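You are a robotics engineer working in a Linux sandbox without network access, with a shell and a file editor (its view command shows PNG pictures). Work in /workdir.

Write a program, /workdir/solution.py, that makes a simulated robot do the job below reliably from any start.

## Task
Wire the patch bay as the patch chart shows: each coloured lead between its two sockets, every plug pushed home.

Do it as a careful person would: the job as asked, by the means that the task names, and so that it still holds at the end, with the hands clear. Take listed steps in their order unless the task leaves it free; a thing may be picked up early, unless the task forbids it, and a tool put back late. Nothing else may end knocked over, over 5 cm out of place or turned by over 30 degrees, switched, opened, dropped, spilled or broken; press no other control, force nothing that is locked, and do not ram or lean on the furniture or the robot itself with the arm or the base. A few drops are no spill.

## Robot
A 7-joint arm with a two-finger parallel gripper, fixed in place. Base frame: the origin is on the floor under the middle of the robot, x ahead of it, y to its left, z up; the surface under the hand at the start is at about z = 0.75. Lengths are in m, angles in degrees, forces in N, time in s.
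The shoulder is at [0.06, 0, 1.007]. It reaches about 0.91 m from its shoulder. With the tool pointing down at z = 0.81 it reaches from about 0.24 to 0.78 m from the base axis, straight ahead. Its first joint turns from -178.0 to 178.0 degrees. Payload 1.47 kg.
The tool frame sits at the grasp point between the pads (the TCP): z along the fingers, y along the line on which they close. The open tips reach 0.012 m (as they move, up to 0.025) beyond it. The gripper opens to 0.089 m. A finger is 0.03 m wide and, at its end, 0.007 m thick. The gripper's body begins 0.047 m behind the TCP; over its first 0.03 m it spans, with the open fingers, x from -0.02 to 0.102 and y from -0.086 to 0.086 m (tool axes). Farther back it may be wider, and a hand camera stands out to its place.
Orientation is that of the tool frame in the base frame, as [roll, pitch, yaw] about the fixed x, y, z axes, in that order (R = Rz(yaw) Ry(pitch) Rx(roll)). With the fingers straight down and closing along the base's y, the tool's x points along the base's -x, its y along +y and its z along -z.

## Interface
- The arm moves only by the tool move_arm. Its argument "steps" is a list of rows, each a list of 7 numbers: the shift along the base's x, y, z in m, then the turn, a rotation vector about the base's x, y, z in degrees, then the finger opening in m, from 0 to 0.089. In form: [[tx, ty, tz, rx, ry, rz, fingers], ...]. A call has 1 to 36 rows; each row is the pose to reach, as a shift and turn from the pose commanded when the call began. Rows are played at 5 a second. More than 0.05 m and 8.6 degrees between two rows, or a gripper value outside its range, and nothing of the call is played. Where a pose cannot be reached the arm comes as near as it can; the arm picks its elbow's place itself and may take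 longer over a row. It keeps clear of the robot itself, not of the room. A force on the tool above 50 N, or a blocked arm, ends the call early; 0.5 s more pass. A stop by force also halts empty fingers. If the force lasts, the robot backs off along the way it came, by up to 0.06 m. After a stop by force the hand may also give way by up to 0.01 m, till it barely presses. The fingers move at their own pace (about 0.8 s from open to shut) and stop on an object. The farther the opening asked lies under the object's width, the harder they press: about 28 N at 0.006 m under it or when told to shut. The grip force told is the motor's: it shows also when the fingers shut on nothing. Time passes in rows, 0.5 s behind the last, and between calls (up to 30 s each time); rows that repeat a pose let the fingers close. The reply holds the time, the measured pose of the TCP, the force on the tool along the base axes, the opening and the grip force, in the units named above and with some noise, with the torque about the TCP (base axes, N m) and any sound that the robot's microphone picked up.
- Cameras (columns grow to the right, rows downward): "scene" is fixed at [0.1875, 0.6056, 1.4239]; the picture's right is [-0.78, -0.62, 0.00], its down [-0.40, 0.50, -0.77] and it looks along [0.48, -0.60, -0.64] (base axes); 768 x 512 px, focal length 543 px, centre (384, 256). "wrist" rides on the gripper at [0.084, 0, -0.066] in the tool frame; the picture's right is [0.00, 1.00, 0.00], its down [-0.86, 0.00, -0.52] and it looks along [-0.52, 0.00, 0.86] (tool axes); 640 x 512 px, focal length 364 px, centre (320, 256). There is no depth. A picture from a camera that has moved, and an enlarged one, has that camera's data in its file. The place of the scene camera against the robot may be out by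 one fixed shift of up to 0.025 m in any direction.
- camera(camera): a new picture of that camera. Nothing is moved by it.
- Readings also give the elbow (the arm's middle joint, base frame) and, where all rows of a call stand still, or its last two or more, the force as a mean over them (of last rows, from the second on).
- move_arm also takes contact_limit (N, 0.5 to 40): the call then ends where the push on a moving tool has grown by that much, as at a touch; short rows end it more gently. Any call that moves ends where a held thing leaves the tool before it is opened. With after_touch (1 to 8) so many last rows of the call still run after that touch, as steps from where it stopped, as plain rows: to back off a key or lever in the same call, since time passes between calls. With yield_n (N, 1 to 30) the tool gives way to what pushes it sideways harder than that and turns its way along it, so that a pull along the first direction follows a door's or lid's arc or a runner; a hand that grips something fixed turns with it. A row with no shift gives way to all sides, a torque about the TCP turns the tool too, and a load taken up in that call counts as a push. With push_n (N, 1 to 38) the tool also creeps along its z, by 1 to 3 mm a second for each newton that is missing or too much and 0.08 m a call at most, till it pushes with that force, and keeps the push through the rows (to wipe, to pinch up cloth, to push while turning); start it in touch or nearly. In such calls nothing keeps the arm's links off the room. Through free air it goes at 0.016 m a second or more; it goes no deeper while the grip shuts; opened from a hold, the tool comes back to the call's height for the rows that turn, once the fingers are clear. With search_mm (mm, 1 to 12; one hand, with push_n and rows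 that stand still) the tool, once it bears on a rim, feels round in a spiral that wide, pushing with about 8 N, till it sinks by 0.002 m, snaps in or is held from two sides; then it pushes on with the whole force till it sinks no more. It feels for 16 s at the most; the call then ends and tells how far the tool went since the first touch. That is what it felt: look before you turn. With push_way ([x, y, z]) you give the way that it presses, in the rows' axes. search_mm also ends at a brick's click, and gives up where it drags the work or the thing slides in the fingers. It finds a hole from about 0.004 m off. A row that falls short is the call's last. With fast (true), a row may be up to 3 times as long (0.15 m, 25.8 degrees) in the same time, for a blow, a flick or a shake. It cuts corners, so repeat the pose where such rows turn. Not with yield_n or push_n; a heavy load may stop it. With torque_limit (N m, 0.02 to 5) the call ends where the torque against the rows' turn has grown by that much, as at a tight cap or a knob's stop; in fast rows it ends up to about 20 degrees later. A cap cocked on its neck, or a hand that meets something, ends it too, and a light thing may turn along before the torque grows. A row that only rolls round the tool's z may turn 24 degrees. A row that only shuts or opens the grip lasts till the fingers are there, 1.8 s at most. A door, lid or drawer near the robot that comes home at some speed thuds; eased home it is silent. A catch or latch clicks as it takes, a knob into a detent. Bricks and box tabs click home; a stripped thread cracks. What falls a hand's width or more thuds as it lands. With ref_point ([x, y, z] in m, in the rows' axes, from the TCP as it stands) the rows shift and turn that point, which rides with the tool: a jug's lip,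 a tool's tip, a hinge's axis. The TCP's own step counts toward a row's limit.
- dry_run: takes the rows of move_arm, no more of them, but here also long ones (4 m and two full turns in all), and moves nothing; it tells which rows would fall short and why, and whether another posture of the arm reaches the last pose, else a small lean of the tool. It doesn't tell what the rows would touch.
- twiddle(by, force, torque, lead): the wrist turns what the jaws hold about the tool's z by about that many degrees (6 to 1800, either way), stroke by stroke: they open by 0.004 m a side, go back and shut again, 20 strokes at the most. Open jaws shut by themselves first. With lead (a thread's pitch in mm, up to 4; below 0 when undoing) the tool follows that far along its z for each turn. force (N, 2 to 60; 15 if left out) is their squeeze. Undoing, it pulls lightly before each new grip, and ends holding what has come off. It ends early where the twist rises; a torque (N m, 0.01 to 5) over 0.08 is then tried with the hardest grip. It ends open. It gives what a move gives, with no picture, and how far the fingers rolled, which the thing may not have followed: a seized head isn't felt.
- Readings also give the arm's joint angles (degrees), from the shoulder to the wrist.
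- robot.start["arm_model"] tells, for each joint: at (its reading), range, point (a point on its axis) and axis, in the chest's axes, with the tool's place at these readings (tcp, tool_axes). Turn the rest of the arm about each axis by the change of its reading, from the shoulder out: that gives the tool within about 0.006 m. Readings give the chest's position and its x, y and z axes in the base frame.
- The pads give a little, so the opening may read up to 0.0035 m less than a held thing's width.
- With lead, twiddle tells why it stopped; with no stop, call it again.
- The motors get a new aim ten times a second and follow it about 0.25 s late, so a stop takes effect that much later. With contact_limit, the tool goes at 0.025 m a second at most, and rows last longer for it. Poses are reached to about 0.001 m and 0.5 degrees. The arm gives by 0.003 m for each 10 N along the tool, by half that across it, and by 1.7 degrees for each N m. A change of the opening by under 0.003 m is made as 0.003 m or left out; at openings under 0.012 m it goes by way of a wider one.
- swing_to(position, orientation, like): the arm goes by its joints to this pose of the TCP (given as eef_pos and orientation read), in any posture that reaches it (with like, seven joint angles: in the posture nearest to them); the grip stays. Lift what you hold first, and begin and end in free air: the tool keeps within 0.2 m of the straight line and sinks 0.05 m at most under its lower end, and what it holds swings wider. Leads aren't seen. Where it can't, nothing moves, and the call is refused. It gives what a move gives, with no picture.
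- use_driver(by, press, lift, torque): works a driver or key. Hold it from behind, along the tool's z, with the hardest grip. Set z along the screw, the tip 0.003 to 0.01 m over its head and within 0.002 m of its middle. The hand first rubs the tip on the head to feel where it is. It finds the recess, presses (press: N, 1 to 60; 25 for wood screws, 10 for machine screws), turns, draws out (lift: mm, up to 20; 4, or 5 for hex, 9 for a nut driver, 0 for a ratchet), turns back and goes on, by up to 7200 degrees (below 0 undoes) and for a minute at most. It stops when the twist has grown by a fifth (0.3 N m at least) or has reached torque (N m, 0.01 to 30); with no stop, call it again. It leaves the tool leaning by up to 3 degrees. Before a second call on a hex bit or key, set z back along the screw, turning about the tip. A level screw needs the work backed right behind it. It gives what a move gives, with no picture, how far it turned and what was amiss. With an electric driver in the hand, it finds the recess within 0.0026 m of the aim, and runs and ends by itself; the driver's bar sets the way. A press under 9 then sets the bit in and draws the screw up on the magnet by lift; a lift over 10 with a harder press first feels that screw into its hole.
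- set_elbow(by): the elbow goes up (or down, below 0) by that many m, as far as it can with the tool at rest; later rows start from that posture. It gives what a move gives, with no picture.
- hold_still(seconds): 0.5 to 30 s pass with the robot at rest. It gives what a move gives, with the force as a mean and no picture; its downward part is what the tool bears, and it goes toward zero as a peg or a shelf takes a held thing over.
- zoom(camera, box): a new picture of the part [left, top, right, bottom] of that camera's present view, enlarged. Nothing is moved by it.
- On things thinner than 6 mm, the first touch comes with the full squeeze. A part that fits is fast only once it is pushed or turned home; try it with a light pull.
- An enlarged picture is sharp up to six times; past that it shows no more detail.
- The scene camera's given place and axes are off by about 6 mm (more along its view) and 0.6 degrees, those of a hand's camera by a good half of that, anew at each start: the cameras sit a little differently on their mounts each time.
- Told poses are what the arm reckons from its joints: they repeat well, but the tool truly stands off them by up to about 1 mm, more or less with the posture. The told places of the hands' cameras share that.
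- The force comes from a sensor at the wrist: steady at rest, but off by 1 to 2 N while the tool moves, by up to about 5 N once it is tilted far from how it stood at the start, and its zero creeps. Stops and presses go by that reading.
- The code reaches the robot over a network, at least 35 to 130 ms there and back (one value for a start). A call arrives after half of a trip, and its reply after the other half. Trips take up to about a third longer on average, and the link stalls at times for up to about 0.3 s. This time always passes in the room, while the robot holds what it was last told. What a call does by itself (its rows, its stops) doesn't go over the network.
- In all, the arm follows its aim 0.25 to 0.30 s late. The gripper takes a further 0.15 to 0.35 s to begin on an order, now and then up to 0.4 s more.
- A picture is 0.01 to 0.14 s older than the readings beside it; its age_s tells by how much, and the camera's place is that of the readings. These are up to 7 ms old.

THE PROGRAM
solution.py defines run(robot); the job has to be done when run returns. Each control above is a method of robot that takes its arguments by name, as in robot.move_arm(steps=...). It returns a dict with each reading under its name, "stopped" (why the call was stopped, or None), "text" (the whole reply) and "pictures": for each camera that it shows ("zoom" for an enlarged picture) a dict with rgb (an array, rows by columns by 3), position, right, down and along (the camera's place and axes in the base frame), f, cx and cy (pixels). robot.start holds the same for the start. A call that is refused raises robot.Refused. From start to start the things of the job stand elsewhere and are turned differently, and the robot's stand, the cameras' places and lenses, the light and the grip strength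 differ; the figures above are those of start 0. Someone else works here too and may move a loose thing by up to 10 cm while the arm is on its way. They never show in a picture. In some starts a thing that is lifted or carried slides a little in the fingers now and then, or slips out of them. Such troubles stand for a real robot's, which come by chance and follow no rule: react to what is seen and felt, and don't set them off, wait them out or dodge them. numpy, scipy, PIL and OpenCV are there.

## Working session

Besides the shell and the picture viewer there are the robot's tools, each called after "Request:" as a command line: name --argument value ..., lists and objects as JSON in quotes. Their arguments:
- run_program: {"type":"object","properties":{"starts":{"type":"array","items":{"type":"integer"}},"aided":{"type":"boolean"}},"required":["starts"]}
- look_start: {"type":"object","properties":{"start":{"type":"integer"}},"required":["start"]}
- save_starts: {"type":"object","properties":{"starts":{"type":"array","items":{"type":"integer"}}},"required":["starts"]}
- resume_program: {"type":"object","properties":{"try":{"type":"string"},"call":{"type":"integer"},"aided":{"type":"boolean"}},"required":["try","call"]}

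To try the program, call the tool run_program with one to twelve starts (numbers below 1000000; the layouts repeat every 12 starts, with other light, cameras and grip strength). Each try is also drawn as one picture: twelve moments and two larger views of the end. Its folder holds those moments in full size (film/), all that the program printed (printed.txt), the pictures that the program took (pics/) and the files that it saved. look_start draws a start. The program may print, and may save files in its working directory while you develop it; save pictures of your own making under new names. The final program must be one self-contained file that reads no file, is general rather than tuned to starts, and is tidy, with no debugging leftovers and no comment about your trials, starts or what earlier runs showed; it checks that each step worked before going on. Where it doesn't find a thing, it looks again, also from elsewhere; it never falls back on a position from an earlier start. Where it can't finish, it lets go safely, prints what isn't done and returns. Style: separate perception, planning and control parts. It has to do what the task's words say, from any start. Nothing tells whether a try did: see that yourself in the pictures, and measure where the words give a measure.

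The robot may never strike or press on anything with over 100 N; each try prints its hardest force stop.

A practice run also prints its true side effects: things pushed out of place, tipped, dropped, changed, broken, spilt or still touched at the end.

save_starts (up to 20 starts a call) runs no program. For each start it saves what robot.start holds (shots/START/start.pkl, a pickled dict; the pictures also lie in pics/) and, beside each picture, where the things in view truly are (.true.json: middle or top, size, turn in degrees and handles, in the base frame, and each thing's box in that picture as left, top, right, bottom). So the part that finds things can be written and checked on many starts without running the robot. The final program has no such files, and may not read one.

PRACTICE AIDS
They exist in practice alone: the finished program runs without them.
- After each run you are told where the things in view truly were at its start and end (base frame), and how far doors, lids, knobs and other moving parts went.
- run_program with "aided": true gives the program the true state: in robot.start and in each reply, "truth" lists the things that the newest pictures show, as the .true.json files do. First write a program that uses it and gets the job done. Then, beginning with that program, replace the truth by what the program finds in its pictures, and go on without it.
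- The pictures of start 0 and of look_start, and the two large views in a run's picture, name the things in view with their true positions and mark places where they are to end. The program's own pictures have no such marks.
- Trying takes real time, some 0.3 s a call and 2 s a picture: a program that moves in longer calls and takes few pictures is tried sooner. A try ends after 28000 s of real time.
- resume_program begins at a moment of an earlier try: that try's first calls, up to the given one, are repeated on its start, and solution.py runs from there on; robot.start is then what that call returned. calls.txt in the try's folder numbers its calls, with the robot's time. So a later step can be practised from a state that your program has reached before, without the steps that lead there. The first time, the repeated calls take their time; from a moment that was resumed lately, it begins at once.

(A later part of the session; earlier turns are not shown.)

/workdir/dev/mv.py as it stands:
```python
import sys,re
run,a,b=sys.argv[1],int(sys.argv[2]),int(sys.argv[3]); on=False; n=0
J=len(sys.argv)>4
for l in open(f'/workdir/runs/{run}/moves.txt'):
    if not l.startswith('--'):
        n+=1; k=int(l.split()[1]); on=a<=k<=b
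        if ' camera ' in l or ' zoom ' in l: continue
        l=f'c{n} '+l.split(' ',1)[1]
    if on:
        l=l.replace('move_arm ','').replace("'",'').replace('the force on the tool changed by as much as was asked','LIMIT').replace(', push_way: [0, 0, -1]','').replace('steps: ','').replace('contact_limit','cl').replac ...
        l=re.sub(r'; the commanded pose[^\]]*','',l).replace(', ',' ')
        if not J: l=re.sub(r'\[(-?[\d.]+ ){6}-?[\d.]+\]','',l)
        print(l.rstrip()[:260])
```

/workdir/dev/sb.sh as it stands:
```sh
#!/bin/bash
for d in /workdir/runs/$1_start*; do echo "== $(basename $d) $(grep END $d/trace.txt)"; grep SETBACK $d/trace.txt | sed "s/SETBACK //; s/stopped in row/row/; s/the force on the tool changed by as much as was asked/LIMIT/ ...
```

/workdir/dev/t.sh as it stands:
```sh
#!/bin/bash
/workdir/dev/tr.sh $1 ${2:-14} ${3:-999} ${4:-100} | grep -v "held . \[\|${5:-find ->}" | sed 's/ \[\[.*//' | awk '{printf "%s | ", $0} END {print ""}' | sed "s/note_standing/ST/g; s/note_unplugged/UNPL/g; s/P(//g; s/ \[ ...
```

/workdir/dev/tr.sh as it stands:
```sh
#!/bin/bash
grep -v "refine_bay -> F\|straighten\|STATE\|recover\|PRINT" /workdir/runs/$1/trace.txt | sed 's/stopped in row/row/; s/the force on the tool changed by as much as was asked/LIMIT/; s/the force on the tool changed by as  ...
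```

```bash
cd /workdir && cat src/f_plans.py
```

```text
# ---------------------------------------------------------------------------
# Planning: views, grasps and ways
# ---------------------------------------------------------------------------

PAD_CORNERS = np.array([[-0.015, 0, 0.025], [0.015, 0, 0.025]])
LANE, HANG_HEIGHT = -0.2, 0.43
LEFT, RIGHT = 1, -1
LAYING_WAY = [(0.07, 0.1, HANG_HEIGHT), (0.07, 0.1, 0.36), (-0.04, 0.05, 0.28), (-0.1, 0, 0.16), (-0.04, 0, 0.08), (0, 0, 0.03), (0, 0, 0.012)]
SWEEP = [np.array([x, y, LYING_Z]) for x, y in [(0.45, 0), (0.45, -0.36), (0.68, -0.36), (0.68, 0), (0.68, 0.36), (0.45, 0.36)]]


def within_wrist_range(yaw, position):
    """The same yaw, counted so that the last joint can reach it."""
    return azimuth(position) + 10 + wrap(yaw - azimuth(position) - 10)


def viewing(point, distance, yaw, pitch, above_centre=0.0):
    """The pose in which the hand camera has the point that many degrees above the middle of its picture."""
    angle = np.radians(CAMERA_TILT - above_centre)
    return Pose.placing(CAMERA + distance * np.array([-np.sin(angle), 0, np.cos(angle)]), point, yaw, pitch)


def plan_overview(room, point, now):
    """A pose near the present one from which the point shows from well above."""
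    judge, options = room.judge(), []
    for yaw, pitch in itertools.product(range(-135, 136, 45), (-5, 10, 25, 40)):
        pose = viewing(point, 0.38, yaw, pitch, 12)
        ray = pose.to_base(CAMERA) - point
        hidden = room.distances(point + np.linspace(0.05, 0.5, 8)[:, None] * ray).min() < 0.01
        turning = abs(yaw - now.yaw) + abs(yaw - azimuth(point)) * 1.1
        options.append((judge.cost(pose, WIDE_OPEN, 0.04) + hidden + angle_between(ray, UP) / 60 + turning / 400, pose))
    return cheapest(options)


def resting(room, pose):
    """The pose, raised if need be so that the pads stay off the table and the bay."""
    corners = pose.to_base(PAD_CORNERS)
    return pose.shifted(max(room.floor(corners.mean(0)) + 0.0007 - corners[:, 2].min(), 0) * UP)


def grasp_pose(room, plug, yaw, pitch, along):
    """The pose in which the ends of the pads take the plug `along` its axis, as deep as what it lies on allows."""
    way = plug.way @ Pose(plug.front, yaw, pitch).axes
    under = np.cross(way, [0, 1, 0]) * np.sign(way[0])
    corner = PAD_CORNERS[(PAD_CORNERS @ under).argmax()]
    for depth in np.arange(0.009, 0.004, -0.0005):
        line = corner - depth * under + np.linspace(-0.04, 0.04, 161)[:, None] * way
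        covered = line[np.all(np.abs(line[:, ::2]) <= PAD_CORNERS[1, ::2], axis=1)]
        pose = Pose.placing(covered.mean(0), plug.at(along), yaw, pitch)
        if pose.to_base(PAD_CORNERS)[:, 2].min() > room.floor(plug.middle) + 0.0005:
            break
    return pose


def grasp_cost(judge, pose):
    return max(judge.cost(pose.backed(distance), margin=0.006) for distance in (0, 0.015, 0.04, 0.08))


def plan_inserting_grasp(room, plug):
    """A grasp from behind with the camera over the tip, so that the plug can be turned tip down and aimed."""
    judge, options = room.judge(plug.middle), []
    for slant in (37, 41, 45):
        pose = grasp_pose(room, plug, azimuth(plug.way) % 360, 90 - slant - plug.droop, -0.022)
        options.append((grasp_cost(judge, pose) + (slant - 37) / 30, pose))
    return cheapest(options, 1.1)


def fit_to_insert(held):
    """Whether the pads hold enough of the barrel, at a slant that leaves the hand room over the bay."""
    barrel = held.at(np.linspace(-BARREL_LENGTH, 0, 35))
    covered = np.all(np.abs(barrel[:, ::2]) <= PAD_CORNERS[1, ::2], axis=1)
    return 25 < angle_between(held.way, UP) < 48 and covered.sum() >= 8 and ((PAD_CORNERS - held.front) @ held.way).max() < 0.006


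def plan_leaning_back(room, now, grasp):
    """The way from one grasp on a lying plug to another, with the pads just off the table."""
    return [resting(room, now.towards(grasp, share)).shifted(0.001 * UP) for share in (0.25, 0.5, 0.75, 1)]


def plan_poising(plug):
    """A pose high over a plug in front of the bay, in which the arm can take up a good posture for inserting it."""
    x, y, _ = plug.at(-0.08)
    return Pose(np.array([np.clip(x, 0.38, 0.5), y, 1.06]), 100.0, 20.0)


def plan_close_looks(room, grasp):
    """Two poses over a grasp for a stereo look at the plug, upright if there is room for that."""
    judge, options = room.judge(), []
    for k, pitch in enumerate((np.clip(grasp.pitch, -10, 20), grasp.pitch)):
        over = Pose(grasp.position + 0.015 * UP, grasp.yaw, pitch)
        poses = [over.shifted(over.axes @ [-0.005, 0.03 * side, -0.09]) for side in (-1, 1)]
        options.append((max(map(judge.cost, poses)) + 0.3 * k, poses))
    return cheapest(options)


def plan_lifting_grasp(room, plug, tethered=False, best_pitch=10):
    """A grasp from above. For a tethered plug: if possible with the camera over the tip, and never wound the other way."""
    judge, options = room.judge(plug.middle), []
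    for side, pitch, along in itertools.product((180, 0) if tethered else (180, 0, 360), range(-30, 51, 10), (-0.017, -0.007, -0.027)):
        yaw = azimuth(plug.way) % 360 - side
        if abs(yaw - azimuth(plug.front)) < 195:
            pose = grasp_pose(room, plug, yaw, pitch, along)
            awkward = abs(yaw - azimuth(plug.front)) / 400 + abs(pitch - best_pitch) / 200 + 15 * abs(along + 0.017)
            end_on = ramp(abs(unit(plug.middle - pose.backed(0.05).to_base(CAMERA)) @ plug.way), 0.78, 1)
            options.append((grasp_cost(judge, pose) + awkward + 2 * end_on + (tethered and side > 0), pose))
    return cheapest(options, 4.0 + tethered)


def easiest_first(room, plugs):
    """Those of the plugs that can be lifted, the one with most room round it first."""
    grasps = [(plug, plan_lifting_grasp(room, plug)) for plug in plugs]
    costs = [(room.judge(plug.middle).cost(grasp, margin=0.03), plug) for plug, grasp in grasps if grasp]
    return [plug for _, plug in sorted(costs, key=lambda option: option[0])]


def work_order(patches):
    """From the far end of the numbered row towards socket 1, so that the hand can always lean over empty sockets."""
    return sorted(patches, key=lambda patch: -(patch.sockets[0] % 8))


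def lying(x, y, facing):
    return Plug(np.array([x, y, LYING_Z]) + heading(facing) * BARREL_LENGTH / 2, heading(facing))


def lane_place(bay, out, across, facing):
    """A plug lying in front of the bay."""
    x, y, _ = bay.to_base([out, across, 0])
    return lying(max(x, 0.29), y, bay.yaw + facing)


def in_the_way(bay, socket, plug):
    """Whether a plug lies where the lead for this socket is to be laid out."""
    out, across, _ = bay.to_local(plug.middle) - SOCKETS[socket] * [0, 1, 0]
    return -0.31 < out < -BAY_HALF[0] and -0.15 < across < 0.19


def inner_side(plug, others):
    """On which side of a plug its cord doubles back: it keeps the shape of a hairpin."""
    return RIGHT if others and np.cross(plug.way, others[0].middle - plug.middle)[2] < 0 else LEFT


def partner(place, side):
    """Where the other plug of a hairpin lies."""
    return Plug(place.front + 0.06 * side * np.cross(UP, place.way), place.way)


def least_crowded(room, patch, places, side):
    """Of the places for a lead's held plug, one of the first where the lead keeps away from everything else."""
    others = np.array([plug.middle for other, plugs in room.loose.items() if other is not patch for plug in plugs]).reshape(-1, 1, 3)
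    options = []
    for k, place in enumerate(places):
        legs = np.vstack([plug.at(np.linspace(0, -0.2, 6)) for plug in (place, partner(place, side))])
        gaps = np.minimum(norm(others - legs).min(0, initial=1), 1.5 * room.distances(legs))
        options.append((ramp(gaps, 0.09, 0) ** 2 @ np.tile([4, 2, 1, 1, 1, 1], 2) + 0.3 * k / len(places), place))
    return cheapest(options)


def plan_lane(room, patch, side):
    """Where to lay a plug so that its lead lies in front of the bay with both tips towards socket 1.

    From there both plugs go in without twisting the cord, and its loop leans away from the free sockets."""
    shifts = sorted(itertools.product((0, -0.03), (0, 0.03, -0.03)), key=norm)
    across = SOCKETS[patch.sockets[0], 1] + 0.085 + 0.01 * side
    return least_crowded(room, patch, [lane_place(room.bay, LANE + 0.035 * side + out, across + along, 100 - 5 * side)
                                       for out, along in shifts], side)


def plan_parking(room, patch, side):
    """Where to lay a plug so that its lead is out of the way."""
    places = [lying(x, y, facing * np.sign(y)) for y in (-0.38, 0.38, -0.45, 0.45, -0.52) for x in (0.35, 0.42) for facing in (180, 135)]
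    return least_crowded(room, patch, [place for place in places if abs(room.bay.to_local(place.middle)[1]) > 0.35], side)


def ready_plug(room, socket, plugs, strictly):
    """The plug to put into the socket if it lies right for that (strictly: its whole lead), else None."""
    def in_lane(plug):
        out, across, _ = room.bay.to_local(plug.middle) - SOCKETS[socket]
        return -0.36 < out < -0.14 and -0.02 < across < 0.17 and 55 < wrap(azimuth(plug.way) - room.bay.yaw) < 165

    plugs = sorted(filter(in_lane, plugs), key=lambda plug: -room.bay.to_local(plug.middle)[0])
    if strictly and (len(plugs) < 2 or inner_side(plugs[0], plugs[1:]) != LEFT):
        return None
    return next((plug for plug in plugs[:1 if strictly else 2] if plan_inserting_grasp(room, plug)), None)


def tethered_places(bay, socket):
    """Places in front of the bay for the loose plug of a lead whose other plug is in the socket."""
    return [lane_place(bay, out, SOCKETS[socket, 1] + across, 103) for out in (-0.18, -0.2) for across in (0.03, 0.06, 0)]


def laid_down(room, held, place):
    """The pose that lays a held plug flat at a place."""
    slope = np.degrees(np.arctan(held.way[2] / held.way[0]))
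    yaw = within_wrist_range(azimuth(place.way) + (180 if held.way[0] < 0 else 0), place.front)
    return resting(room, Pose.placing(held.middle, place.middle + 0.002 * UP, yaw, np.clip(slope, -35, 55)))


def plan_putting_down(room, now, held, places):
    """The way that takes a held plug to the best of the places with its cord trailing."""
    judge, options = room.judge(), []
    ends = [laid_down(room, held, place) for place in places]
    end = cheapest([(judge.cost(pose, margin=0.03, held=held) + 0.02 * k, pose) for k, pose in enumerate(ends)])
    for height in (0.025, 0.05, 0.08, 0.12, 0.16, 0.22):
        way = [now.shifted(max(LYING_Z + height - now.to_base(held.middle)[2], 0.015) * UP), end.shifted(height * UP)]
        options.append((judge.way_cost(way, held=held) + 4 * height, way + [end.shifted(0.012 * UP)]))
    return cheapest(options), end


def hanging(room, held, point, yaw, pitch):
    """The pose within reach, and clear of the bay, in which the held lead hangs free nearest to a point."""
    spots = np.array(list(itertools.product(np.arange(0.3, 0.63, 0.02), np.arange(-0.46, 0.47, 0.02), [TABLE_Z])))
    spots = spots[room.distances(spots) > 0.07]
    poses = [Pose.placing(held.at(-0.06), spot + HANG_HEIGHT * UP, yaw, pitch) for spot in spots]
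    return cheapest([(norm(spot - point) + 30 * overreach(pose), pose) for spot, pose in zip(spots, poses)])


def plan_hoisting(room, grasp, held, other_end):
    """The way that lifts a lead off the table, so that it sweeps nothing along when it is carried."""
    pitch = np.clip(grasp.pitch, 0, 30)
    return [grasp.shifted(0.08 * UP), hanging(room, held, (grasp.position + other_end) / 2, grasp.yaw, pitch)]


def plan_laying(room, now, held, place, side):
    """The way that carries a hanging lead round the bay, sets its lower plug down and lays it as a hairpin."""
    end = laid_down(room, held, place)
    offsets = LAYING_WAY @ np.array([place.way, side * np.cross(UP, place.way), UP])
    way = [within_reach(end.shifted(offset)) for offset in offsets]
    fronts = [room.bay.to_base([LANE, room.bay.to_local(pose.position)[1], 0]) for pose in (now, way[0])]
    corners = [hanging(room, held, front, *now.towards(end, share).angles[:2]) for front, share in zip(fronts, (0.3, 1))]
    return corners + way, end


def cord_entry(bay, plug, margin=-0.01):
    """Where the plug's cord meets the bay if it goes straight on; None if it passes by more than the margin."""
    line = plug.at(-np.arange(0.04, 0.17, 0.002))
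    gaps = box_distance(bay.to_local(line)[:, :2], -BAY_HALF, BAY_HALF)
    return line[np.maximum(gaps, 0).argmin()] if gaps.min() < margin and line[:, 2].max() < TABLE_Z + 0.04 else None


def plan_drawing_out(grasp, held, entry):
    """The swing that stands a trapped cord up at the bay's edge."""
    middle = grasp.to_base(held.middle)
    axis = unit(np.cross(middle - entry, UP))
    return [Pose.placing(held.middle, entry + 0.98 * turn(axis, angle) @ (middle - entry), grasp.yaw,
                         grasp.pitch + angle * np.sign(held.way[0])) for angle in (15, 30, 45, 60, 72)]


def pulled_on(pose, held, force):
    """The next pose in pulling a cord up. It gives way sideways, so as not to drag the bay, as far as the arm reaches."""
    way = 0.02 * UP + np.clip(0.004 * force, -0.012, 0.012) * [1, 1, 0] * (force[2] < -2.5)
    return within_reach(Pose.placing(held.middle, pose.to_base(held.middle) + way, pose.yaw, 0.93 * pose.pitch))


def aimed(held, point, yaw):
    """The pose that has the held plug upright with its tip at the point."""
    return Pose.placing(held.tip, point, yaw, -np.degrees(np.arctan2(held.way[0], held.way[2])))


def tilted(held, point, yaw, droop):
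    """The pose that has the held plug's tail at the point and its tip that many degrees downwards."""
    return Pose.placing(held.tail, point, yaw, aimed(held, point, yaw).pitch + 90 - droop)


def plan_lean(room, socket, held):
    """The yaw towards which the hand can lean while it inserts the held plug: towards socket 1 if there is room."""
    judge, options = room.judge(), []
    for turned in range(0, 96, 5):
        pose = aimed(held, room.bay.sockets[socket] - 0.02 * UP, room.bay.yaw + 90 + turned)
        hidden = judge.plugs.query(pose.to_base(np.linspace(CAMERA, held.front, 12)))[0].min() < 0.015
        options.append((judge.cost(pose, JUST_OPEN) + judge.cost(pose.backed(0.05), JUST_OPEN) + 3 * hidden + turned / 60, pose.yaw))
    return cheapest(options)


def plan_carry(room, socket, grasp, held):
    """The way of a plug from the table round those already in, to just above its socket."""
    bay, goal, yaw = room.bay, SOCKETS[socket], plan_lean(room, socket, held)
    near = goal + 0.04 * heading(yaw - bay.yaw)
    return [grasp.shifted(0.03 * UP), tilted(held, bay.to_base([-0.13, near[1] + 0.01, 0.08]), yaw, 45),
            tilted(held, bay.to_base(near + 0.1 * UP), yaw, 70), aimed(held, bay.to_base(goal + 0.014 * UP), yaw)]


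def plan_sweep(room, over, held, way):
    """How far the held plug can be drawn over the bay's face from this pose."""
    judge = room.judge()
    ends = [(reach, over.shifted(reach * way)) for reach in (0.07, 0.05, 0.035, 0.02)]
    return cheapest([(judge.way_cost([over, end], margin=0.005, held=held) - 10 * reach, end) for reach, end in ends])


def plan_pressing_grasp(room, hole, height, yaw):
    """A grasp on a standing plug whose axis runs through the tool's centre, so that pushing does not tilt it."""
    judge, options = room.judge(Plug(hole, -UP).middle), []
    for turned, pitch in itertools.product((0, -15, 15, -30, 30, -60, 60, 90), (-35, -25, -15)):
        home = Pose(hole + 0.035 * UP, yaw + turned, pitch)
        if home.yaw < 200:
            options.append((judge.cost(home, JUST_OPEN, 0.005) + abs(turned) / 100 + abs(pitch + 35) / 60, home.shifted(height * UP)))
    return cheapest(options)
```

```bash
cd /workdir && dev/sb.sh 030 170; cat dev/snaps.py | head -50; cat dev/trace.py
```

```text
== 030_start72 #162 END 12 home 0 setbacks 1401.4
== 030_start73 #175 END 12 home 1 setbacks 1546.6
#70 a pose is out of reach [move_lead, pick_up, close_in, look_from, travel, move, play] 
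== 030_start74 #165 END 12 home 0 setbacks 1427.3
== 030_start75 #139 END 2 home 6 setbacks 1372.6
#33 row 13: LIMIT [move_lead, pick_up, shut_on, move_until_touch] 
#56 the plug does not show between the fingers [insert_second, regrip, check_hold] x2
#97 row 12: LIMIT [move_lead, pick_up, shut_on, move_until_touch] 
#130 the fingers missed the barrel [insert_first, pick_up, shut_on] 
#138 the plug does not show between the fingers [insert_first, insert, enter, take_aim, check_hold] 
== 030_start76 #193 END 12 home 1 setbacks 1635.1
#64 row 5: LIMIT [insert_second, insert, enter] 
== 030_start77 #169 END 12 home 1 setbacks 1511.4
#128 the plug does not show between the fingers [insert_second, regrip, check_hold] 
== 030_start78 #178 END 12 home 2 setbacks 1620.9
#69 a pose is out of reach [move_lead, pick_up, close_in, look_from, travel, move, play] 
== 030_start79 #232 END 12 home 5 setbacks 1970.2
#32 the plug does not show between the fingers [insert_second, regrip, check_hold] 
#91 the sockets are not where they were [insert_second, insert, enter, take_aim, needed] 
#101 the plug is not where it was [insert_second, pick_up, close_in, needed] 
#115 the plug does not show between the fingers [insert_second, regrip, check_hold] x2
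== 030_start80 #124 END 5 home 6 setbacks 1116.0
#62 the plug does not show between the fingers [insert_second, regrip, check_hold] x3
#109 the plug does not show between the fingers [insert_second, insert, enter, take_aim, check_hold] 
#116 the plug does not show between the fingers [insert_second, regrip, check_hold] x2
== 030_start81 #181 END 1 home 6 setbacks 2003.7
#56 the plug does not show between the fingers [insert_second, regrip, check_hold] x6
== 030_start82 #167 END 12 home 0 setbacks 1466.2
== 030_start83 #189 END 12 home 3 setbacks 1749.8
#136 a pose is out of reach [insert_first, insert, _press, press_home, let_go, move, play] 
#172 the plug does not show between the fingers [insert_second, regrip, check_hold] 
exec(open('/workdir/dev/lib.py').read())
# usage: snaps.py cols width run:tag[:from-to]|run:i,j ...
cols=int(sys.argv[1]); w=int(sys.argv[2]); ims=[]
for a in sys.argv[3:]:
    run,sel,*rng=a.split(':'); run=run.replace('_','_start'); M=pics(run,lazy=True)
    idx=[int(x)%len(M) for x in sel.split(',')] if sel[-1].isdigit() else [i for i,m in enumerate(M) if m['tag'].startswith(sel)]
    if rng: lo,hi=map(int,rng[0].split('-')); idx=[i for i in idx if lo<=i<=hi]
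    for i in idx:
        im=cv2.imread(M[i]['file'])[...,::-1]; im=cv2.resize(im,(w,int(w*im.shape[0]/im.shape[1])),interpolation=cv2.INTER_AREA)
        im=(255*(im/255.)**0.75).astype(np.uint8)
        cv2.putText(im,f"{run.split('start')[1]}:{i}",(4,16),0,0.55,(0,255,255),2); ims.append(im)
save('v',tile(ims,cols))


# ---- dev tracing ----
import builtins as _b, traceback as _tb
np.set_printoptions(suppress=True, precision=4, linewidth=200)
_T = open('trace.txt', 'w')
_NAMES = {0: 'red', 1: 'yellow', 3: 'green', 4: 'purple', 5: 'white', 6: 'blue'}
def _fmt(v):
    if isinstance(v, Patch): return _NAMES[v.sockets[0]]
    if isinstance(v, Plug): return f"P({v.front.round(4)} az{azimuth(v.way):.0f} dr{v.droop:.0f} {'' if v.support is None else v.support.round(2)})"
    if isinstance(v, Pose): return f"H({v.position.round(3)} {v.yaw:.0f} {v.pitch:.0f})"
    if isinstance(v, Frame): return f"F({v.origin.round(4)} {v.yaw:.1f})"
    if isinstance(v, (list, tuple)): return '[' + ' '.join(_fmt(x) for x in v[:2]) + ']'
    if isinstance(v, (float, np.floating)): return f'{v:.4f}'
    if isinstance(v, (int, str, np.ndarray, np.integer, np.bool_)) or v is None: return str(v)
    return '.'
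def _t(*a): _b.print(f'#{len(SPY.meta)-1}', *a, file=_T, flush=True); _b.print('--', *a, file=SPY.log, flush=True)
def _wrap(owner, name, before=True):
    f = owner[name] if isinstance(owner, dict) else getattr(owner, name)
    def g(*a, **k):
        if before: _t(name, *(_fmt(x) for x in a if _fmt(x) != '.'))
        r = f(*a, **k)
        if r is not None or not before: _t('  ', name, '->', _fmt(r))
        return r
    owner.__setitem__(name, g) if isinstance(owner, dict) else setattr(owner, name, g)
for _n in ('move_lead', 'draw_out', 'insert_first', 'insert_second', 'recover', 'reseat', 'unplug', 'clear_hole'): _wrap(Hand, _n)
for _n in ('find_bay', 'inspect'): _wrap(Scout, _n)
_wrap(Arm, 'straighten'); _wrap(Scout, 'find', False); _wrap(Room, 'note_standing'); _wrap(Room, 'note_unplugged')
for _n in ('standing_height', 'refine_bay'): _wrap(globals(), _n, False)
_mh = measure_held
def measure_held(picture, pose, expected, marks=3, doubt=1):
    r = _mh(picture, pose, expected, marks, doubt); SPY.meta[-1].update(tag='held', expected=(expected.front, expected.way), marks=marks, doubt=doubt)
    _t('   held' if doubt == 1 else 'REGRIP', marks, None if r is None else f"{((r.middle - expected.middle) * 1000).round(1)} {angle_between(r.way, expected.way):.1f} s{angle_between(r.way, UP):.0f}"); return r
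def _snap(job, tag):
    c = SPY.start['pictures'].get('scene')
    if c is None: c = SPY.start['pictures']['scene'] = SPY.camera(camera='scene')['pictures']['scene']
    P = Picture(c); X = job.room.bay.to_base([-0.08, 0.03, 0.02]); u, v = P.project(X); h = min(P.f * 0.22 / P.depth(X), 255)
    u = np.clip(u, 1.5 * h, 768 - 1.5 * h); v = np.clip(v, h, 512 - h); SPY.tag = 'snap ' + tag
    SPY.zoom(camera='scene', box=[int(x) for x in (u - 1.5 * h, v - h, u + 1.5 * h, v + h)]); SPY.tag = ''
def _traced(name):
    f = getattr(Job, name)
    def g(job, patch, *a):
        SPY.extra = dict(mount=job.scout.arm.mount, colour=patch.rgb, paper=job.scout.paper, name=_fmt(patch), bay=(job.room.bay.origin, job.room.bay.axes), colours=[p.rgb for p in job.scout.patches])
        job.scout.arm.play([job.scout.arm.pose]); _keep(job)
        try: return f(job, patch, *a)
        except Setback as e: _t('SETBACK', e, [f.name for f in _tb.extract_tb(e.__traceback__) if f.name != 'g'][1:]); raise
        finally: _snap(job, _fmt(patch))
    setattr(Job, name, g)
_ph = Hand.press_home
def _press(hand, socket, hole):
    ch = hand.check_hold
    def c(**k):
        r = ch(**k); tr = [t['centre'][2] for t in SPY.truth or [] if t['name'].endswith('plug') and norm((np.array(t['centre']) - hole)[:2]) < 0.012]
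        _t('HEIGHT', socket, f'{(r.front[2] - hole[2]) * 1000:.1f}', *tr); return r
    hand.check_hold = c
    try: return _ph(hand, socket, hole)
    finally: del hand.check_hold
Hand.press_home = _press
import pickle as _pk, io as _io, base64 as _b64
class _P(_pk.Pickler):
    def persistent_id(s, o): return o.__name__ if isinstance(o, type) and o.__name__ in ('Room', 'Bay', 'Frame', 'Patch', 'Plug', 'Pose') else None
class _U(_pk.Unpickler):
    def persistent_load(s, n): return globals()[n]
STATES = []
def _keep(job):
    a = job.scout.arm; _t('STATE', SPY.n)
    _P(open(f'state{SPY.n}.pkl', 'wb')).dump((job.room, job.scout.patches, job.scout.paper, a.mount, a.pose, a.opening, {k: v for k, v in a.reading.items() if k != 'pictures'}))
_traced('advance'); _traced('park')
class _Enough(Exception): pass
_att = Job.attempt; _SETBACKS = []; MOST_SETBACKS = 8; MOST_TIME = 2200
def _attempt(job, *a):
    ok = _att(job, *a)
    if not ok: _SETBACKS.append(1)
    if len(_SETBACKS) >= MOST_SETBACKS or SPY.last['time_s'] > MOST_TIME: raise _Enough
    return ok
Job.attempt = _attempt
def print(*a, **k):
    if 'file' in k: return _b.print(*a, **k)
    _t('PRINT', *a) if a[0].startswith('Setback') else _b.print(*a)
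def run(robot):
    job = Job(robot)
    if STATES:
        a = job.scout.arm; st = min((_U(_io.BytesIO(_b64.b64decode(s))).load() for s in STATES), key=lambda s: norm(s[4].position - a.pose.position))
        job.room, job.scout.patches, job.scout.paper, a.mount, a.pose, a.opening, _ = st; job.scout.room = job.hand.room = job.room
        job.scout.study_bay = job.scout.study_chart = job.survey = lambda: None
    try: job.work()
    except _Enough: _b.print('cut short')
    _b.print(len(job.room.home), 'home', len(_SETBACKS), 'setbacks'); _t('END', len(job.room.home), 'home', len(_SETBACKS), 'setbacks', SPY.last['time_s'])
```

```bash
cd /workdir && python3 dev/snaps.py 4 400 030_75:56,138 030_77:128 030_79:32,115 030_80:62,109,116 030_81:56 030_83:172 030_72:held:30-36
```

```text
(no output)
```

View /workdir/tmp/v.png

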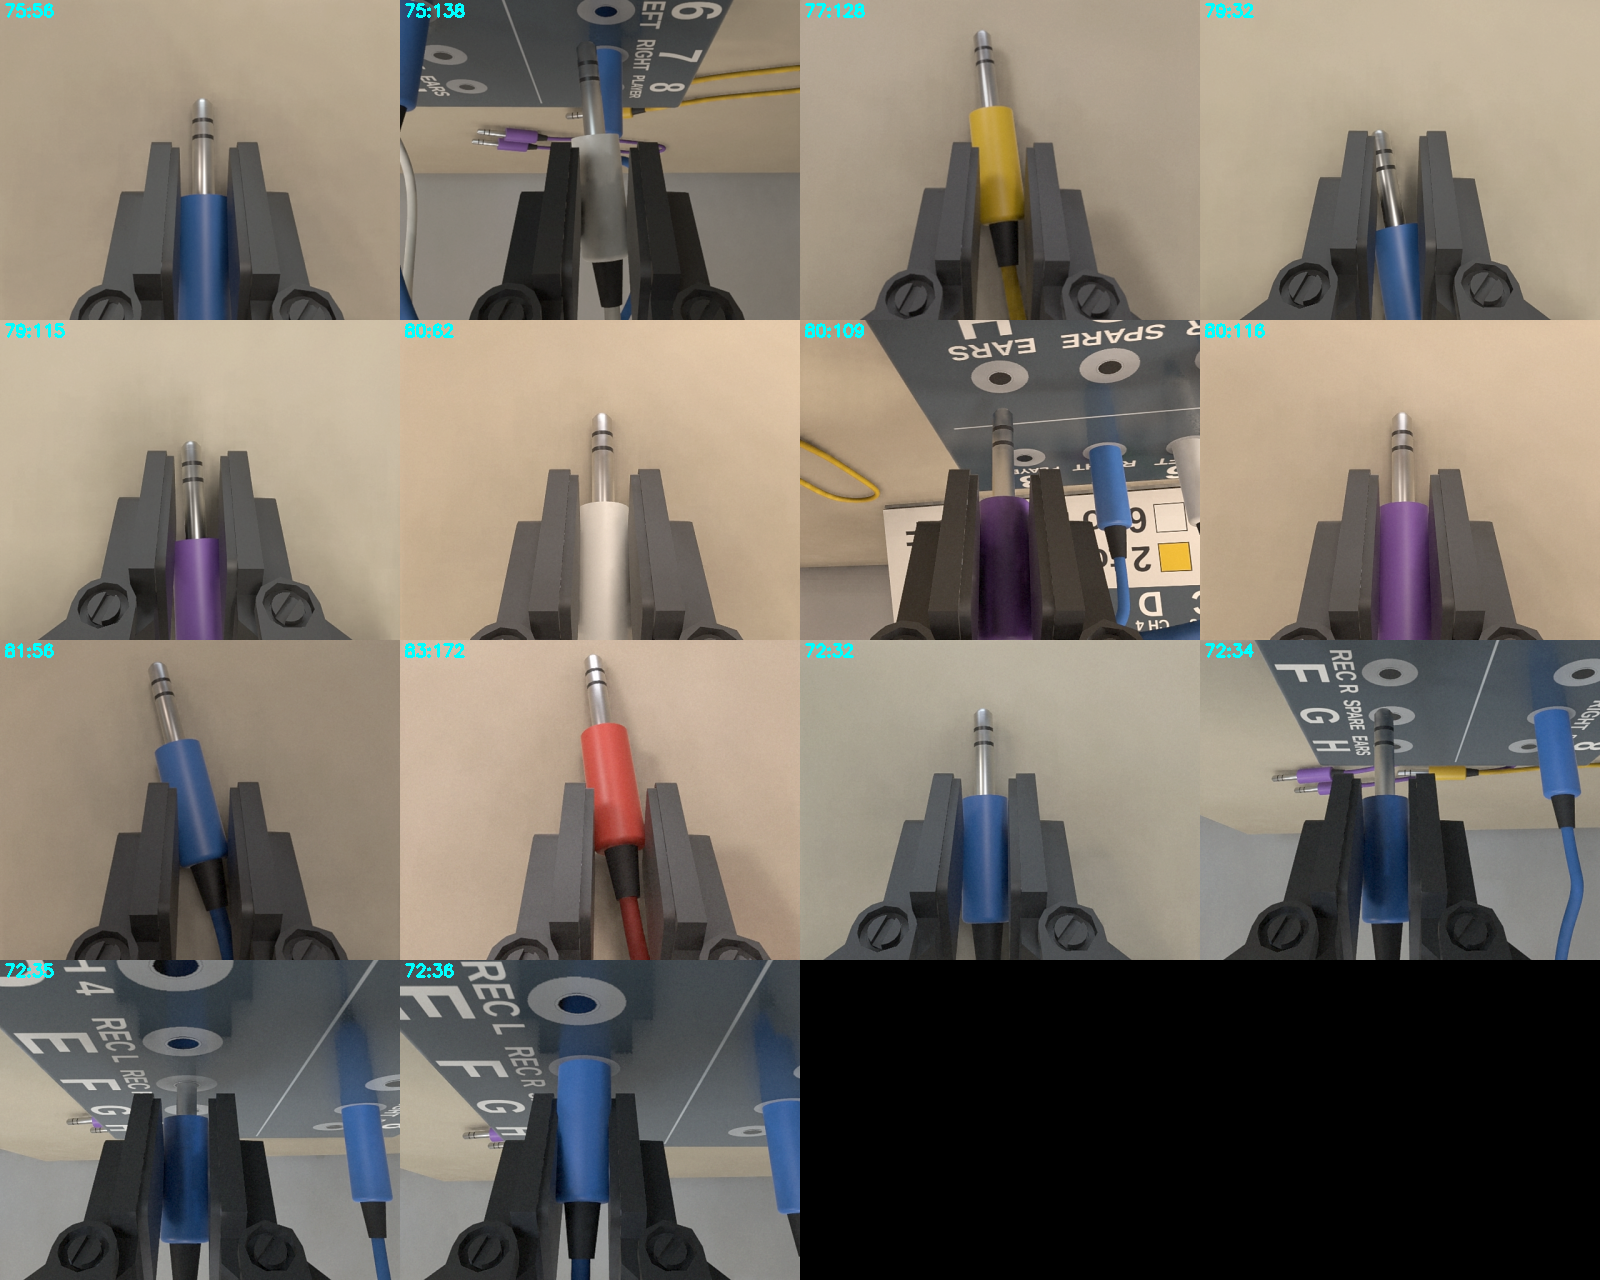

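```bash
cd /workdir && dev/t.sh 030_start76 140 999 170; echo; grep -n "HEIGHT" runs/030_start76/trace.txt; python3 dev/mv.py 030_start76 168 192 | cut -c1-200 | tail -70
```

```text
#140 insert_second yellow [0.409 0.091 0.757] az142 dr4 | #144 REGRIP 3 [0.2 0. -4.5] 9.6 s27 | #147 ST 10 yellow 0.012 | #148 HEIGHT 10 0.0 0.813 | #150 move_lead red [0.654 0.219 0.758] az-177 dr-1 | #155 insert_first red [0.438 0.202 0.757] az101 dr1 | #161 ST 0 red 0.011 | #162 HEIGHT 0 0.2 0.813 | #164 insert_second red [0.461 0.131 0.758] az153 dr-0 | #168 REGRIP 3 [-0.1 -0. 1.3] 2.4 s34 | #171 ST 8 red 0.012 | #172 HEIGHT 8 0.8 0.813 | #173 inspect | #173 find_bay | #178 sh 0.005 | #178 sh None | #178 UNPL 8 | #178 sh 0.000 | #178 sh 0.000 | #178 sh 0.000 | #178 sh 0.000 | #178 sh 0.000 | #178 sh 0.000 | #178 sh 0.000 | #178 sh 0.000 | #178 sh 0.000 | #178 sh 0.000 | #178 inspect -> True | #179 insert_second red [0.445 0.066 0.759] az152 dr16 | #183 REGRIP 3 [4.1 -0. 6.8] 2.7 s34 | #186 ST 8 red 0.011 | #187 HEIGHT 8 0.6 0.813 | #188 inspect | #188 find_bay | #193 sh 0.005 | #193 sh 0.000 | #193 sh 0.000 | #193 sh 0.000 | #193 sh 0.000 | #193 sh 0.000 | #193 sh 0.000 | #193 sh 0.000 | #193 sh 0.000 | #193 sh 0.000 | #193 sh 0.000 | #193 sh 0.000 | #193 inspect -> False | #193 END 12 home 1 setbacks 1635.1 | 

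23:#26 HEIGHT 6 0.5 0.813
34:#36 HEIGHT 13 0.5 0.813
47:#50 HEIGHT 5 0.0 0.813
78:#75 HEIGHT 12 0.2 0.813
92:#89 HEIGHT 4 0.6
105:#100 HEIGHT 15 1.2
120:#114 HEIGHT 3 0.4 0.813
132:#124 HEIGHT 9 0.3 0.813
145:#138 HEIGHT 1 0.1 0.813
157:#148 HEIGHT 10 0.0 0.813
172:#162 HEIGHT 0 0.2 0.813
184:#172 HEIGHT 8 0.8 0.813
213:#187 HEIGHT 8 0.6 0.813
c635 173 {4} [0.4982 -0.0007 1.1195] [179.7 -35.0 0.1] [0.7 0.6 0.0] 0.0204  [mf: [1.41 0.46 0.58]]
c636 173 {3} [0.4988 -0.0001 1.1193] [179.7 -35.0 0.1] [0.7 0.7 0.3] 0.0887  [mf: [0.69 0.59 0.13]]
--    refine_bay -> F([ 0.5757 -0.0473  0.8051] -3.0)
c638 174 {10} [0.4803 0.0877 0.9389] [-179.9 -59.8 -54.9] [1.2 0.2 0.2] 0.0887  [mf: [1.23 0.04 -0.1]]
c640 175 {7} [0.4352 0.003 0.928] [179.4 -57.9 -19.4] [1.0 0.6 0.3] 0.0887  [mf: [0.5 0.07 0.34]]
c642 176 {14} [0.4349 -0.0979 0.9279] [-180.0 -58.1 20.3] [0.4 1.1 0.4] 0.0887  [mf: [0.4 1.2 0.08]]
c644 177 {7} [0.4804 -0.1822 0.9392] [179.5 -59.8 55.5] [-0.2 1.7 -0.1] 0.0887  [mf: [-0.41 1.57 -0.15]]
--    standing_height -> 0.0050
--    standing_height -> None
-- note_unplugged 8
--    standing_height -> 0.0000
--    standing_height -> 0.0000
--    standing_height -> 0.0000
--    standing_height -> 0.0000
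--    standing_height -> 0.0000
--    standing_height -> 0.0000
--    standing_height -> 0.0000
--    standing_height -> 0.0000
--    standing_height -> 0.0000
--    standing_height -> 0.0000
--    inspect -> True
c646 178 {1} [0.4804 -0.1822 0.9392] [179.5 -59.8 55.5] [-0.2 1.7 -0.1] 0.0887  [mf: [-0.25 1.75 -0.08]]
-- STATE 646
c647 178 {9} [0.4391 -0.0005 1.08] [-179.8 -20.1 -0.3] [0.2 0.7 0.3] 0.0887
c648 178 {4} [0.4771 -0.001 1.0388] [179.8 -25.2 0.0] [0.7 0.4 0.2] 0.0887  [mf: [1.27 0.43 0.11]]
--    refine_bay -> F([ 0.5756 -0.047   0.805 ] -3.0)
--    find -> [P([0.4459 0.0665 0.7591] az152 dr16 [1.08])]
-- insert_second red P([0.4459 0.0665 0.7591] az152 dr16 [1.08])
-- straighten H([0.5  0.03 1.06] 100 20)
c650 179 swing_to {position: [0.5 0.03 1.06] like:  orientation: [-180.0 -20.0 100.0]} [0.5004 0.0299 1.0603] [-179.9 -20.1 100.0] [0.0 0.7 -0.4] 0.0887
c651 179 {3} [0.5002 0.03 1.0602] [-179.9 -20.1 100.0] [0.1 0.8 -0.3] 0.026  [mf: [0.09 0.77 -0.34]]
c652 179 {10} [0.4316 0.0404 0.884] [180.0 10.0 152.1] [0.6 0.3 -0.1] 0.026  [mf: [0.91 0.25 -0.37]]
c654 180 {4} [0.4595 0.0938 0.8839] [180.0 10.0 152.1] [0.6 0.2 0.0] 0.026  [mf: [0.83 0.58 -0.06]]
c656 181 {4} [0.4458 0.0665 0.8141] [-179.8 20.0 152.0] [1.0 0.2 0.1] 0.026  [mf: [0.97 0.24 -0.38]]
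c658 182 {15 cl: 5} [0.4565 0.0612 0.7812] [179.8 20.1 151.9] [0.9 0.1 0.3] 0.026
c659 182 {3} [0.4565 0.0612 0.7813] [179.8 20.1 151.9] [0.9 0.1 0.4] 0.0136  [mf: [0.87 0.19 0.29]]
c660 182 {9 cl: 7} [0.4037 0.1203 0.7886] [179.9 5.2 100.2] [0.9 0.1 -0.2] 0.0139
c661 182 {5 cl: 5} [0.4031 0.1195 0.7766] [179.9 5.2 100.2] [0.9 0.2 -0.2] 0.0139
c662 182 {3} [0.4038 0.1204 0.7766] [179.9 5.2 100.2] [0.8 0.5 0.2] 0.0196  [mf: [0.81 0.33 0.23]]
c663 182 {8 cl: 7} [0.4057 0.1053 0.7782] [179.5 -53.0 100.7] [-0.4 1.8 -0.3] 0.0196
c664 182 {1 cl: 5} [0.4057 0.1052 0.7777] [179.6 -52.9 100.7] [-0.6 1.6 0.8] 0.0196
c665 182 {3} [0.4059 0.1051 0.7777] [179.6 -52.9 100.7] [-0.4 1.8 -0.4] 0.0136  [mf: [-0.38 1.71 -0.1]]
-- REGRIP 3 [ 4.1 -0.   6.8] 2.7 s34
c667 183 {17 cl: 7} [0.5495 0.0984 0.8878] [-180.0 34.7 87.2] [1.2 -0.1 -0.3] 0.0136
--    refine_bay -> F([ 0.5754 -0.0468  0.8047] -3.0)
--    held 3 [ 1.3  0.  -0.5] 0.6 s35
c670 185 {6 cl: 8} [0.5501 0.098 0.876] [179.6 35.0 87.0] [1.0 -0.3 -0.1] 0.0136  [mf: [1.06 -0.23 -0.21]]
c671 185 {3 push_n: 10.79 search_mm: 4} [0.5497 0.1007 0.8549] [179.6 36.4 85.7] [1.3 -0.1 0.4] 0.0136  [mf: [0.0 0.44 4.95] the tool went since the first touch: [-0.0001 0.0016 -0.0086] stopped in ro
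--    held 2 [-0.3 -0.   0. ] 0.1 s35
-- note_standing 8 red 0.0119
c673 186 {3} [0.5497 0.1007 0.8549] [179.6 36.4 85.7] [1.1 -0.1 0.0] 0.0204  [mf: [1.02 -0.15 0.09]]
c674 186 {9 cl: 7} [0.5491 0.0812 0.8514] [-179.9 34.8 85.9] [0.6 -0.1 0.2] 0.0204
c675 186 {3} [0.5493 0.0809 0.8516] [180.0 34.8 85.9] [0.9 0.1 0.1] 0.0204  [mf: [0.96 0.06 0.21]]
c676 186 {3} [0.5487 0.0812 0.8517] [-179.8 34.8 86.0] [-1.4 0.3 0.5] 0.0136  [mf: [-0.52 0.18 0.53]]
c677 186 {14 push_n: 23.21 yield_n: 1} [0.5481 0.0817 0.8406] [179.8 35.3 85.3] [0.2 -0.2 23.3] 0.0136  [mf: [-1.19 -0.67 18.05] heard: snap]
c678 186 {8 push_n: 1.21 yield_n: 1} [0.5478 0.0816 0.8406] [179.7 35.2 85.8] [3.7 0.1 1.3] 0.0136  [mf: [4.11 0.52 3.92]]
--    held 2 [ 3.4  0.  -2.1] 0.3 s35
-- HEIGHT 8 0.6 0.813
c680 187 {3} [0.5465 0.0807 0.8395] [-179.8 35.2 86.0] [0.9 0.2 0.2] 0.0204  [mf: [1.72 0.22 0.44]]
c681 187 {7 cl: 8} [0.5496 0.116 0.8883] [-179.8 35.2 86.1] [1.2 0.0 -0.4] 0.0204
-- inspect
c683 188 {19} [0.4388 -0.0003 1.0794] [-179.7 -20.0 0.1] [0.8 0.5 -0.1] 0.0204
-- find_bay
c684 188 {4} [0.4987 -0.0004 1.1194] [-179.4 -34.8 -0.1] [0.8 0.6 0.1] 0.0204  [mf: [1.27 0.48 0.35]]
c685 188 {3} [0.4987 -0.0004 1.1194] [-179.4 -34.8 -0.1] [0.7 0.7 0.0] 0.0887  [mf: [0.82 0.62 0.0]]
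--    refine_bay -> F([ 0.576  -0.0474  0.8051] -3.0)
c687 189 {10} [0.4803 0.0869 0.9387] [-179.5 -59.9 -55.0] [1.2 0.2 0.6] 0.0887  [mf: [1.2 0.33 0.14]]
c689 190 {7} [0.4355 0.0025 0.9277] [-179.9 -57.9 -19.7] [1.1 0.7 0.4] 0.0887  [mf: [0.74 0.11 0.48]]
c691 191 {14} [0.4358 -0.0988 0.9277] [-179.2 -57.9 19.4] [0.4 1.3 0.4] 0.0887  [mf: [0.45 1.22 0.03]]
c693 192 {7} [0.4803 -0.1826 0.9386] [-179.6 -59.9 55.1] [-0.2 1.9 0.0] 0.0887  [mf: [-0.35 1.61 -0.05]]
```

```bash
cd /workdir && python3 dev/mv.py 030_start76 170 173 | cut -c1-260; python3 dev/snaps.py 3 520 030_76:163,169,170,172,173,174,175,176,187
```

```text
--    held 3 [ 1.2  0.  -0.2] 0.4 s35
c621 170 {6 cl: 8} [0.5626 0.0959 0.8707] [-179.9 34.4 84.4] [1.2 -0.4 -0.5] 0.0139  [mf: [1.24 -0.29 -0.4]]
c622 170 {3 push_n: 10.6 search_mm: 4} [0.563 0.0985 0.8486] [-179.8 36.3 83.7] [1.2 -0.2 -0.2] 0.0139  [mf: [0.53 0.45 4.81] the tool went since the first touch: [-0.0001 0.0022 -0.0098] stopped in row 3: it sank and bears again or is held from two sides]
--    held 2 [-0.4 -0.  -0.3] 0.0 s35
-- note_standing 8 red 0.0120
c624 171 {3} [0.563 0.0986 0.8486] [-179.8 36.3 83.7] [1.1 -0.3 -0.3] 0.0207  [mf: [1.05 -0.32 -0.2]]
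c625 171 {9 cl: 7} [0.5617 0.0781 0.8515] [179.9 35.2 83.7] [1.1 0.1 0.0] 0.0207
c626 171 {3} [0.5617 0.0784 0.8514] [179.9 35.2 83.7] [1.1 0.0 -0.1] 0.0207  [mf: [1.15 0.03 -0.01]]
c627 171 {3} [0.5608 0.0787 0.8514] [-179.8 35.3 83.8] [-1.4 0.2 0.7] 0.0139  [mf: [-0.63 0.18 0.59]]
c628 171 {14 push_n: 22.99 yield_n: 1} [0.5606 0.0791 0.8398] [179.9 35.7 83.6] [1.4 0.0 21.2] 0.0139  [mf: [-1.14 -0.79 17.63] heard: snap]
c629 171 {8 push_n: 1.0 yield_n: 1} [0.5605 0.079 0.8399] [179.9 35.6 83.7] [3.0 1.2 2.0] 0.0139  [mf: [4.04 0.78 3.88]]
--    held 2 [ 3.  -0.  -2.5] 0.3 s36
-- HEIGHT 8 0.8 0.813
c631 172 {3} [0.5592 0.0783 0.8388] [179.9 35.6 83.7] [0.9 -0.4 -0.5] 0.0204  [mf: [1.48 0.02 0.26]]
c632 172 {7 cl: 8} [0.5627 0.1131 0.8878] [179.9 35.6 83.7] [1.1 -0.5 -0.2] 0.0204
-- inspect
c634 173 {19} [0.4385 -0.0007 1.0788] [179.8 -20.1 0.0] [0.8 0.4 0.0] 0.0204  [heard: pop thud]
-- find_bay
c635 173 {4} [0.4982 -0.0007 1.1195] [179.7 -35.0 0.1] [0.7 0.6 0.0] 0.0204  [mf: [1.41 0.46 0.58]]
c636 173 {3} [0.4988 -0.0001 1.1193] [179.7 -35.0 0.1] [0.7 0.7 0.3] 0.0887  [mf: [0.69 0.59 0.13]]
```

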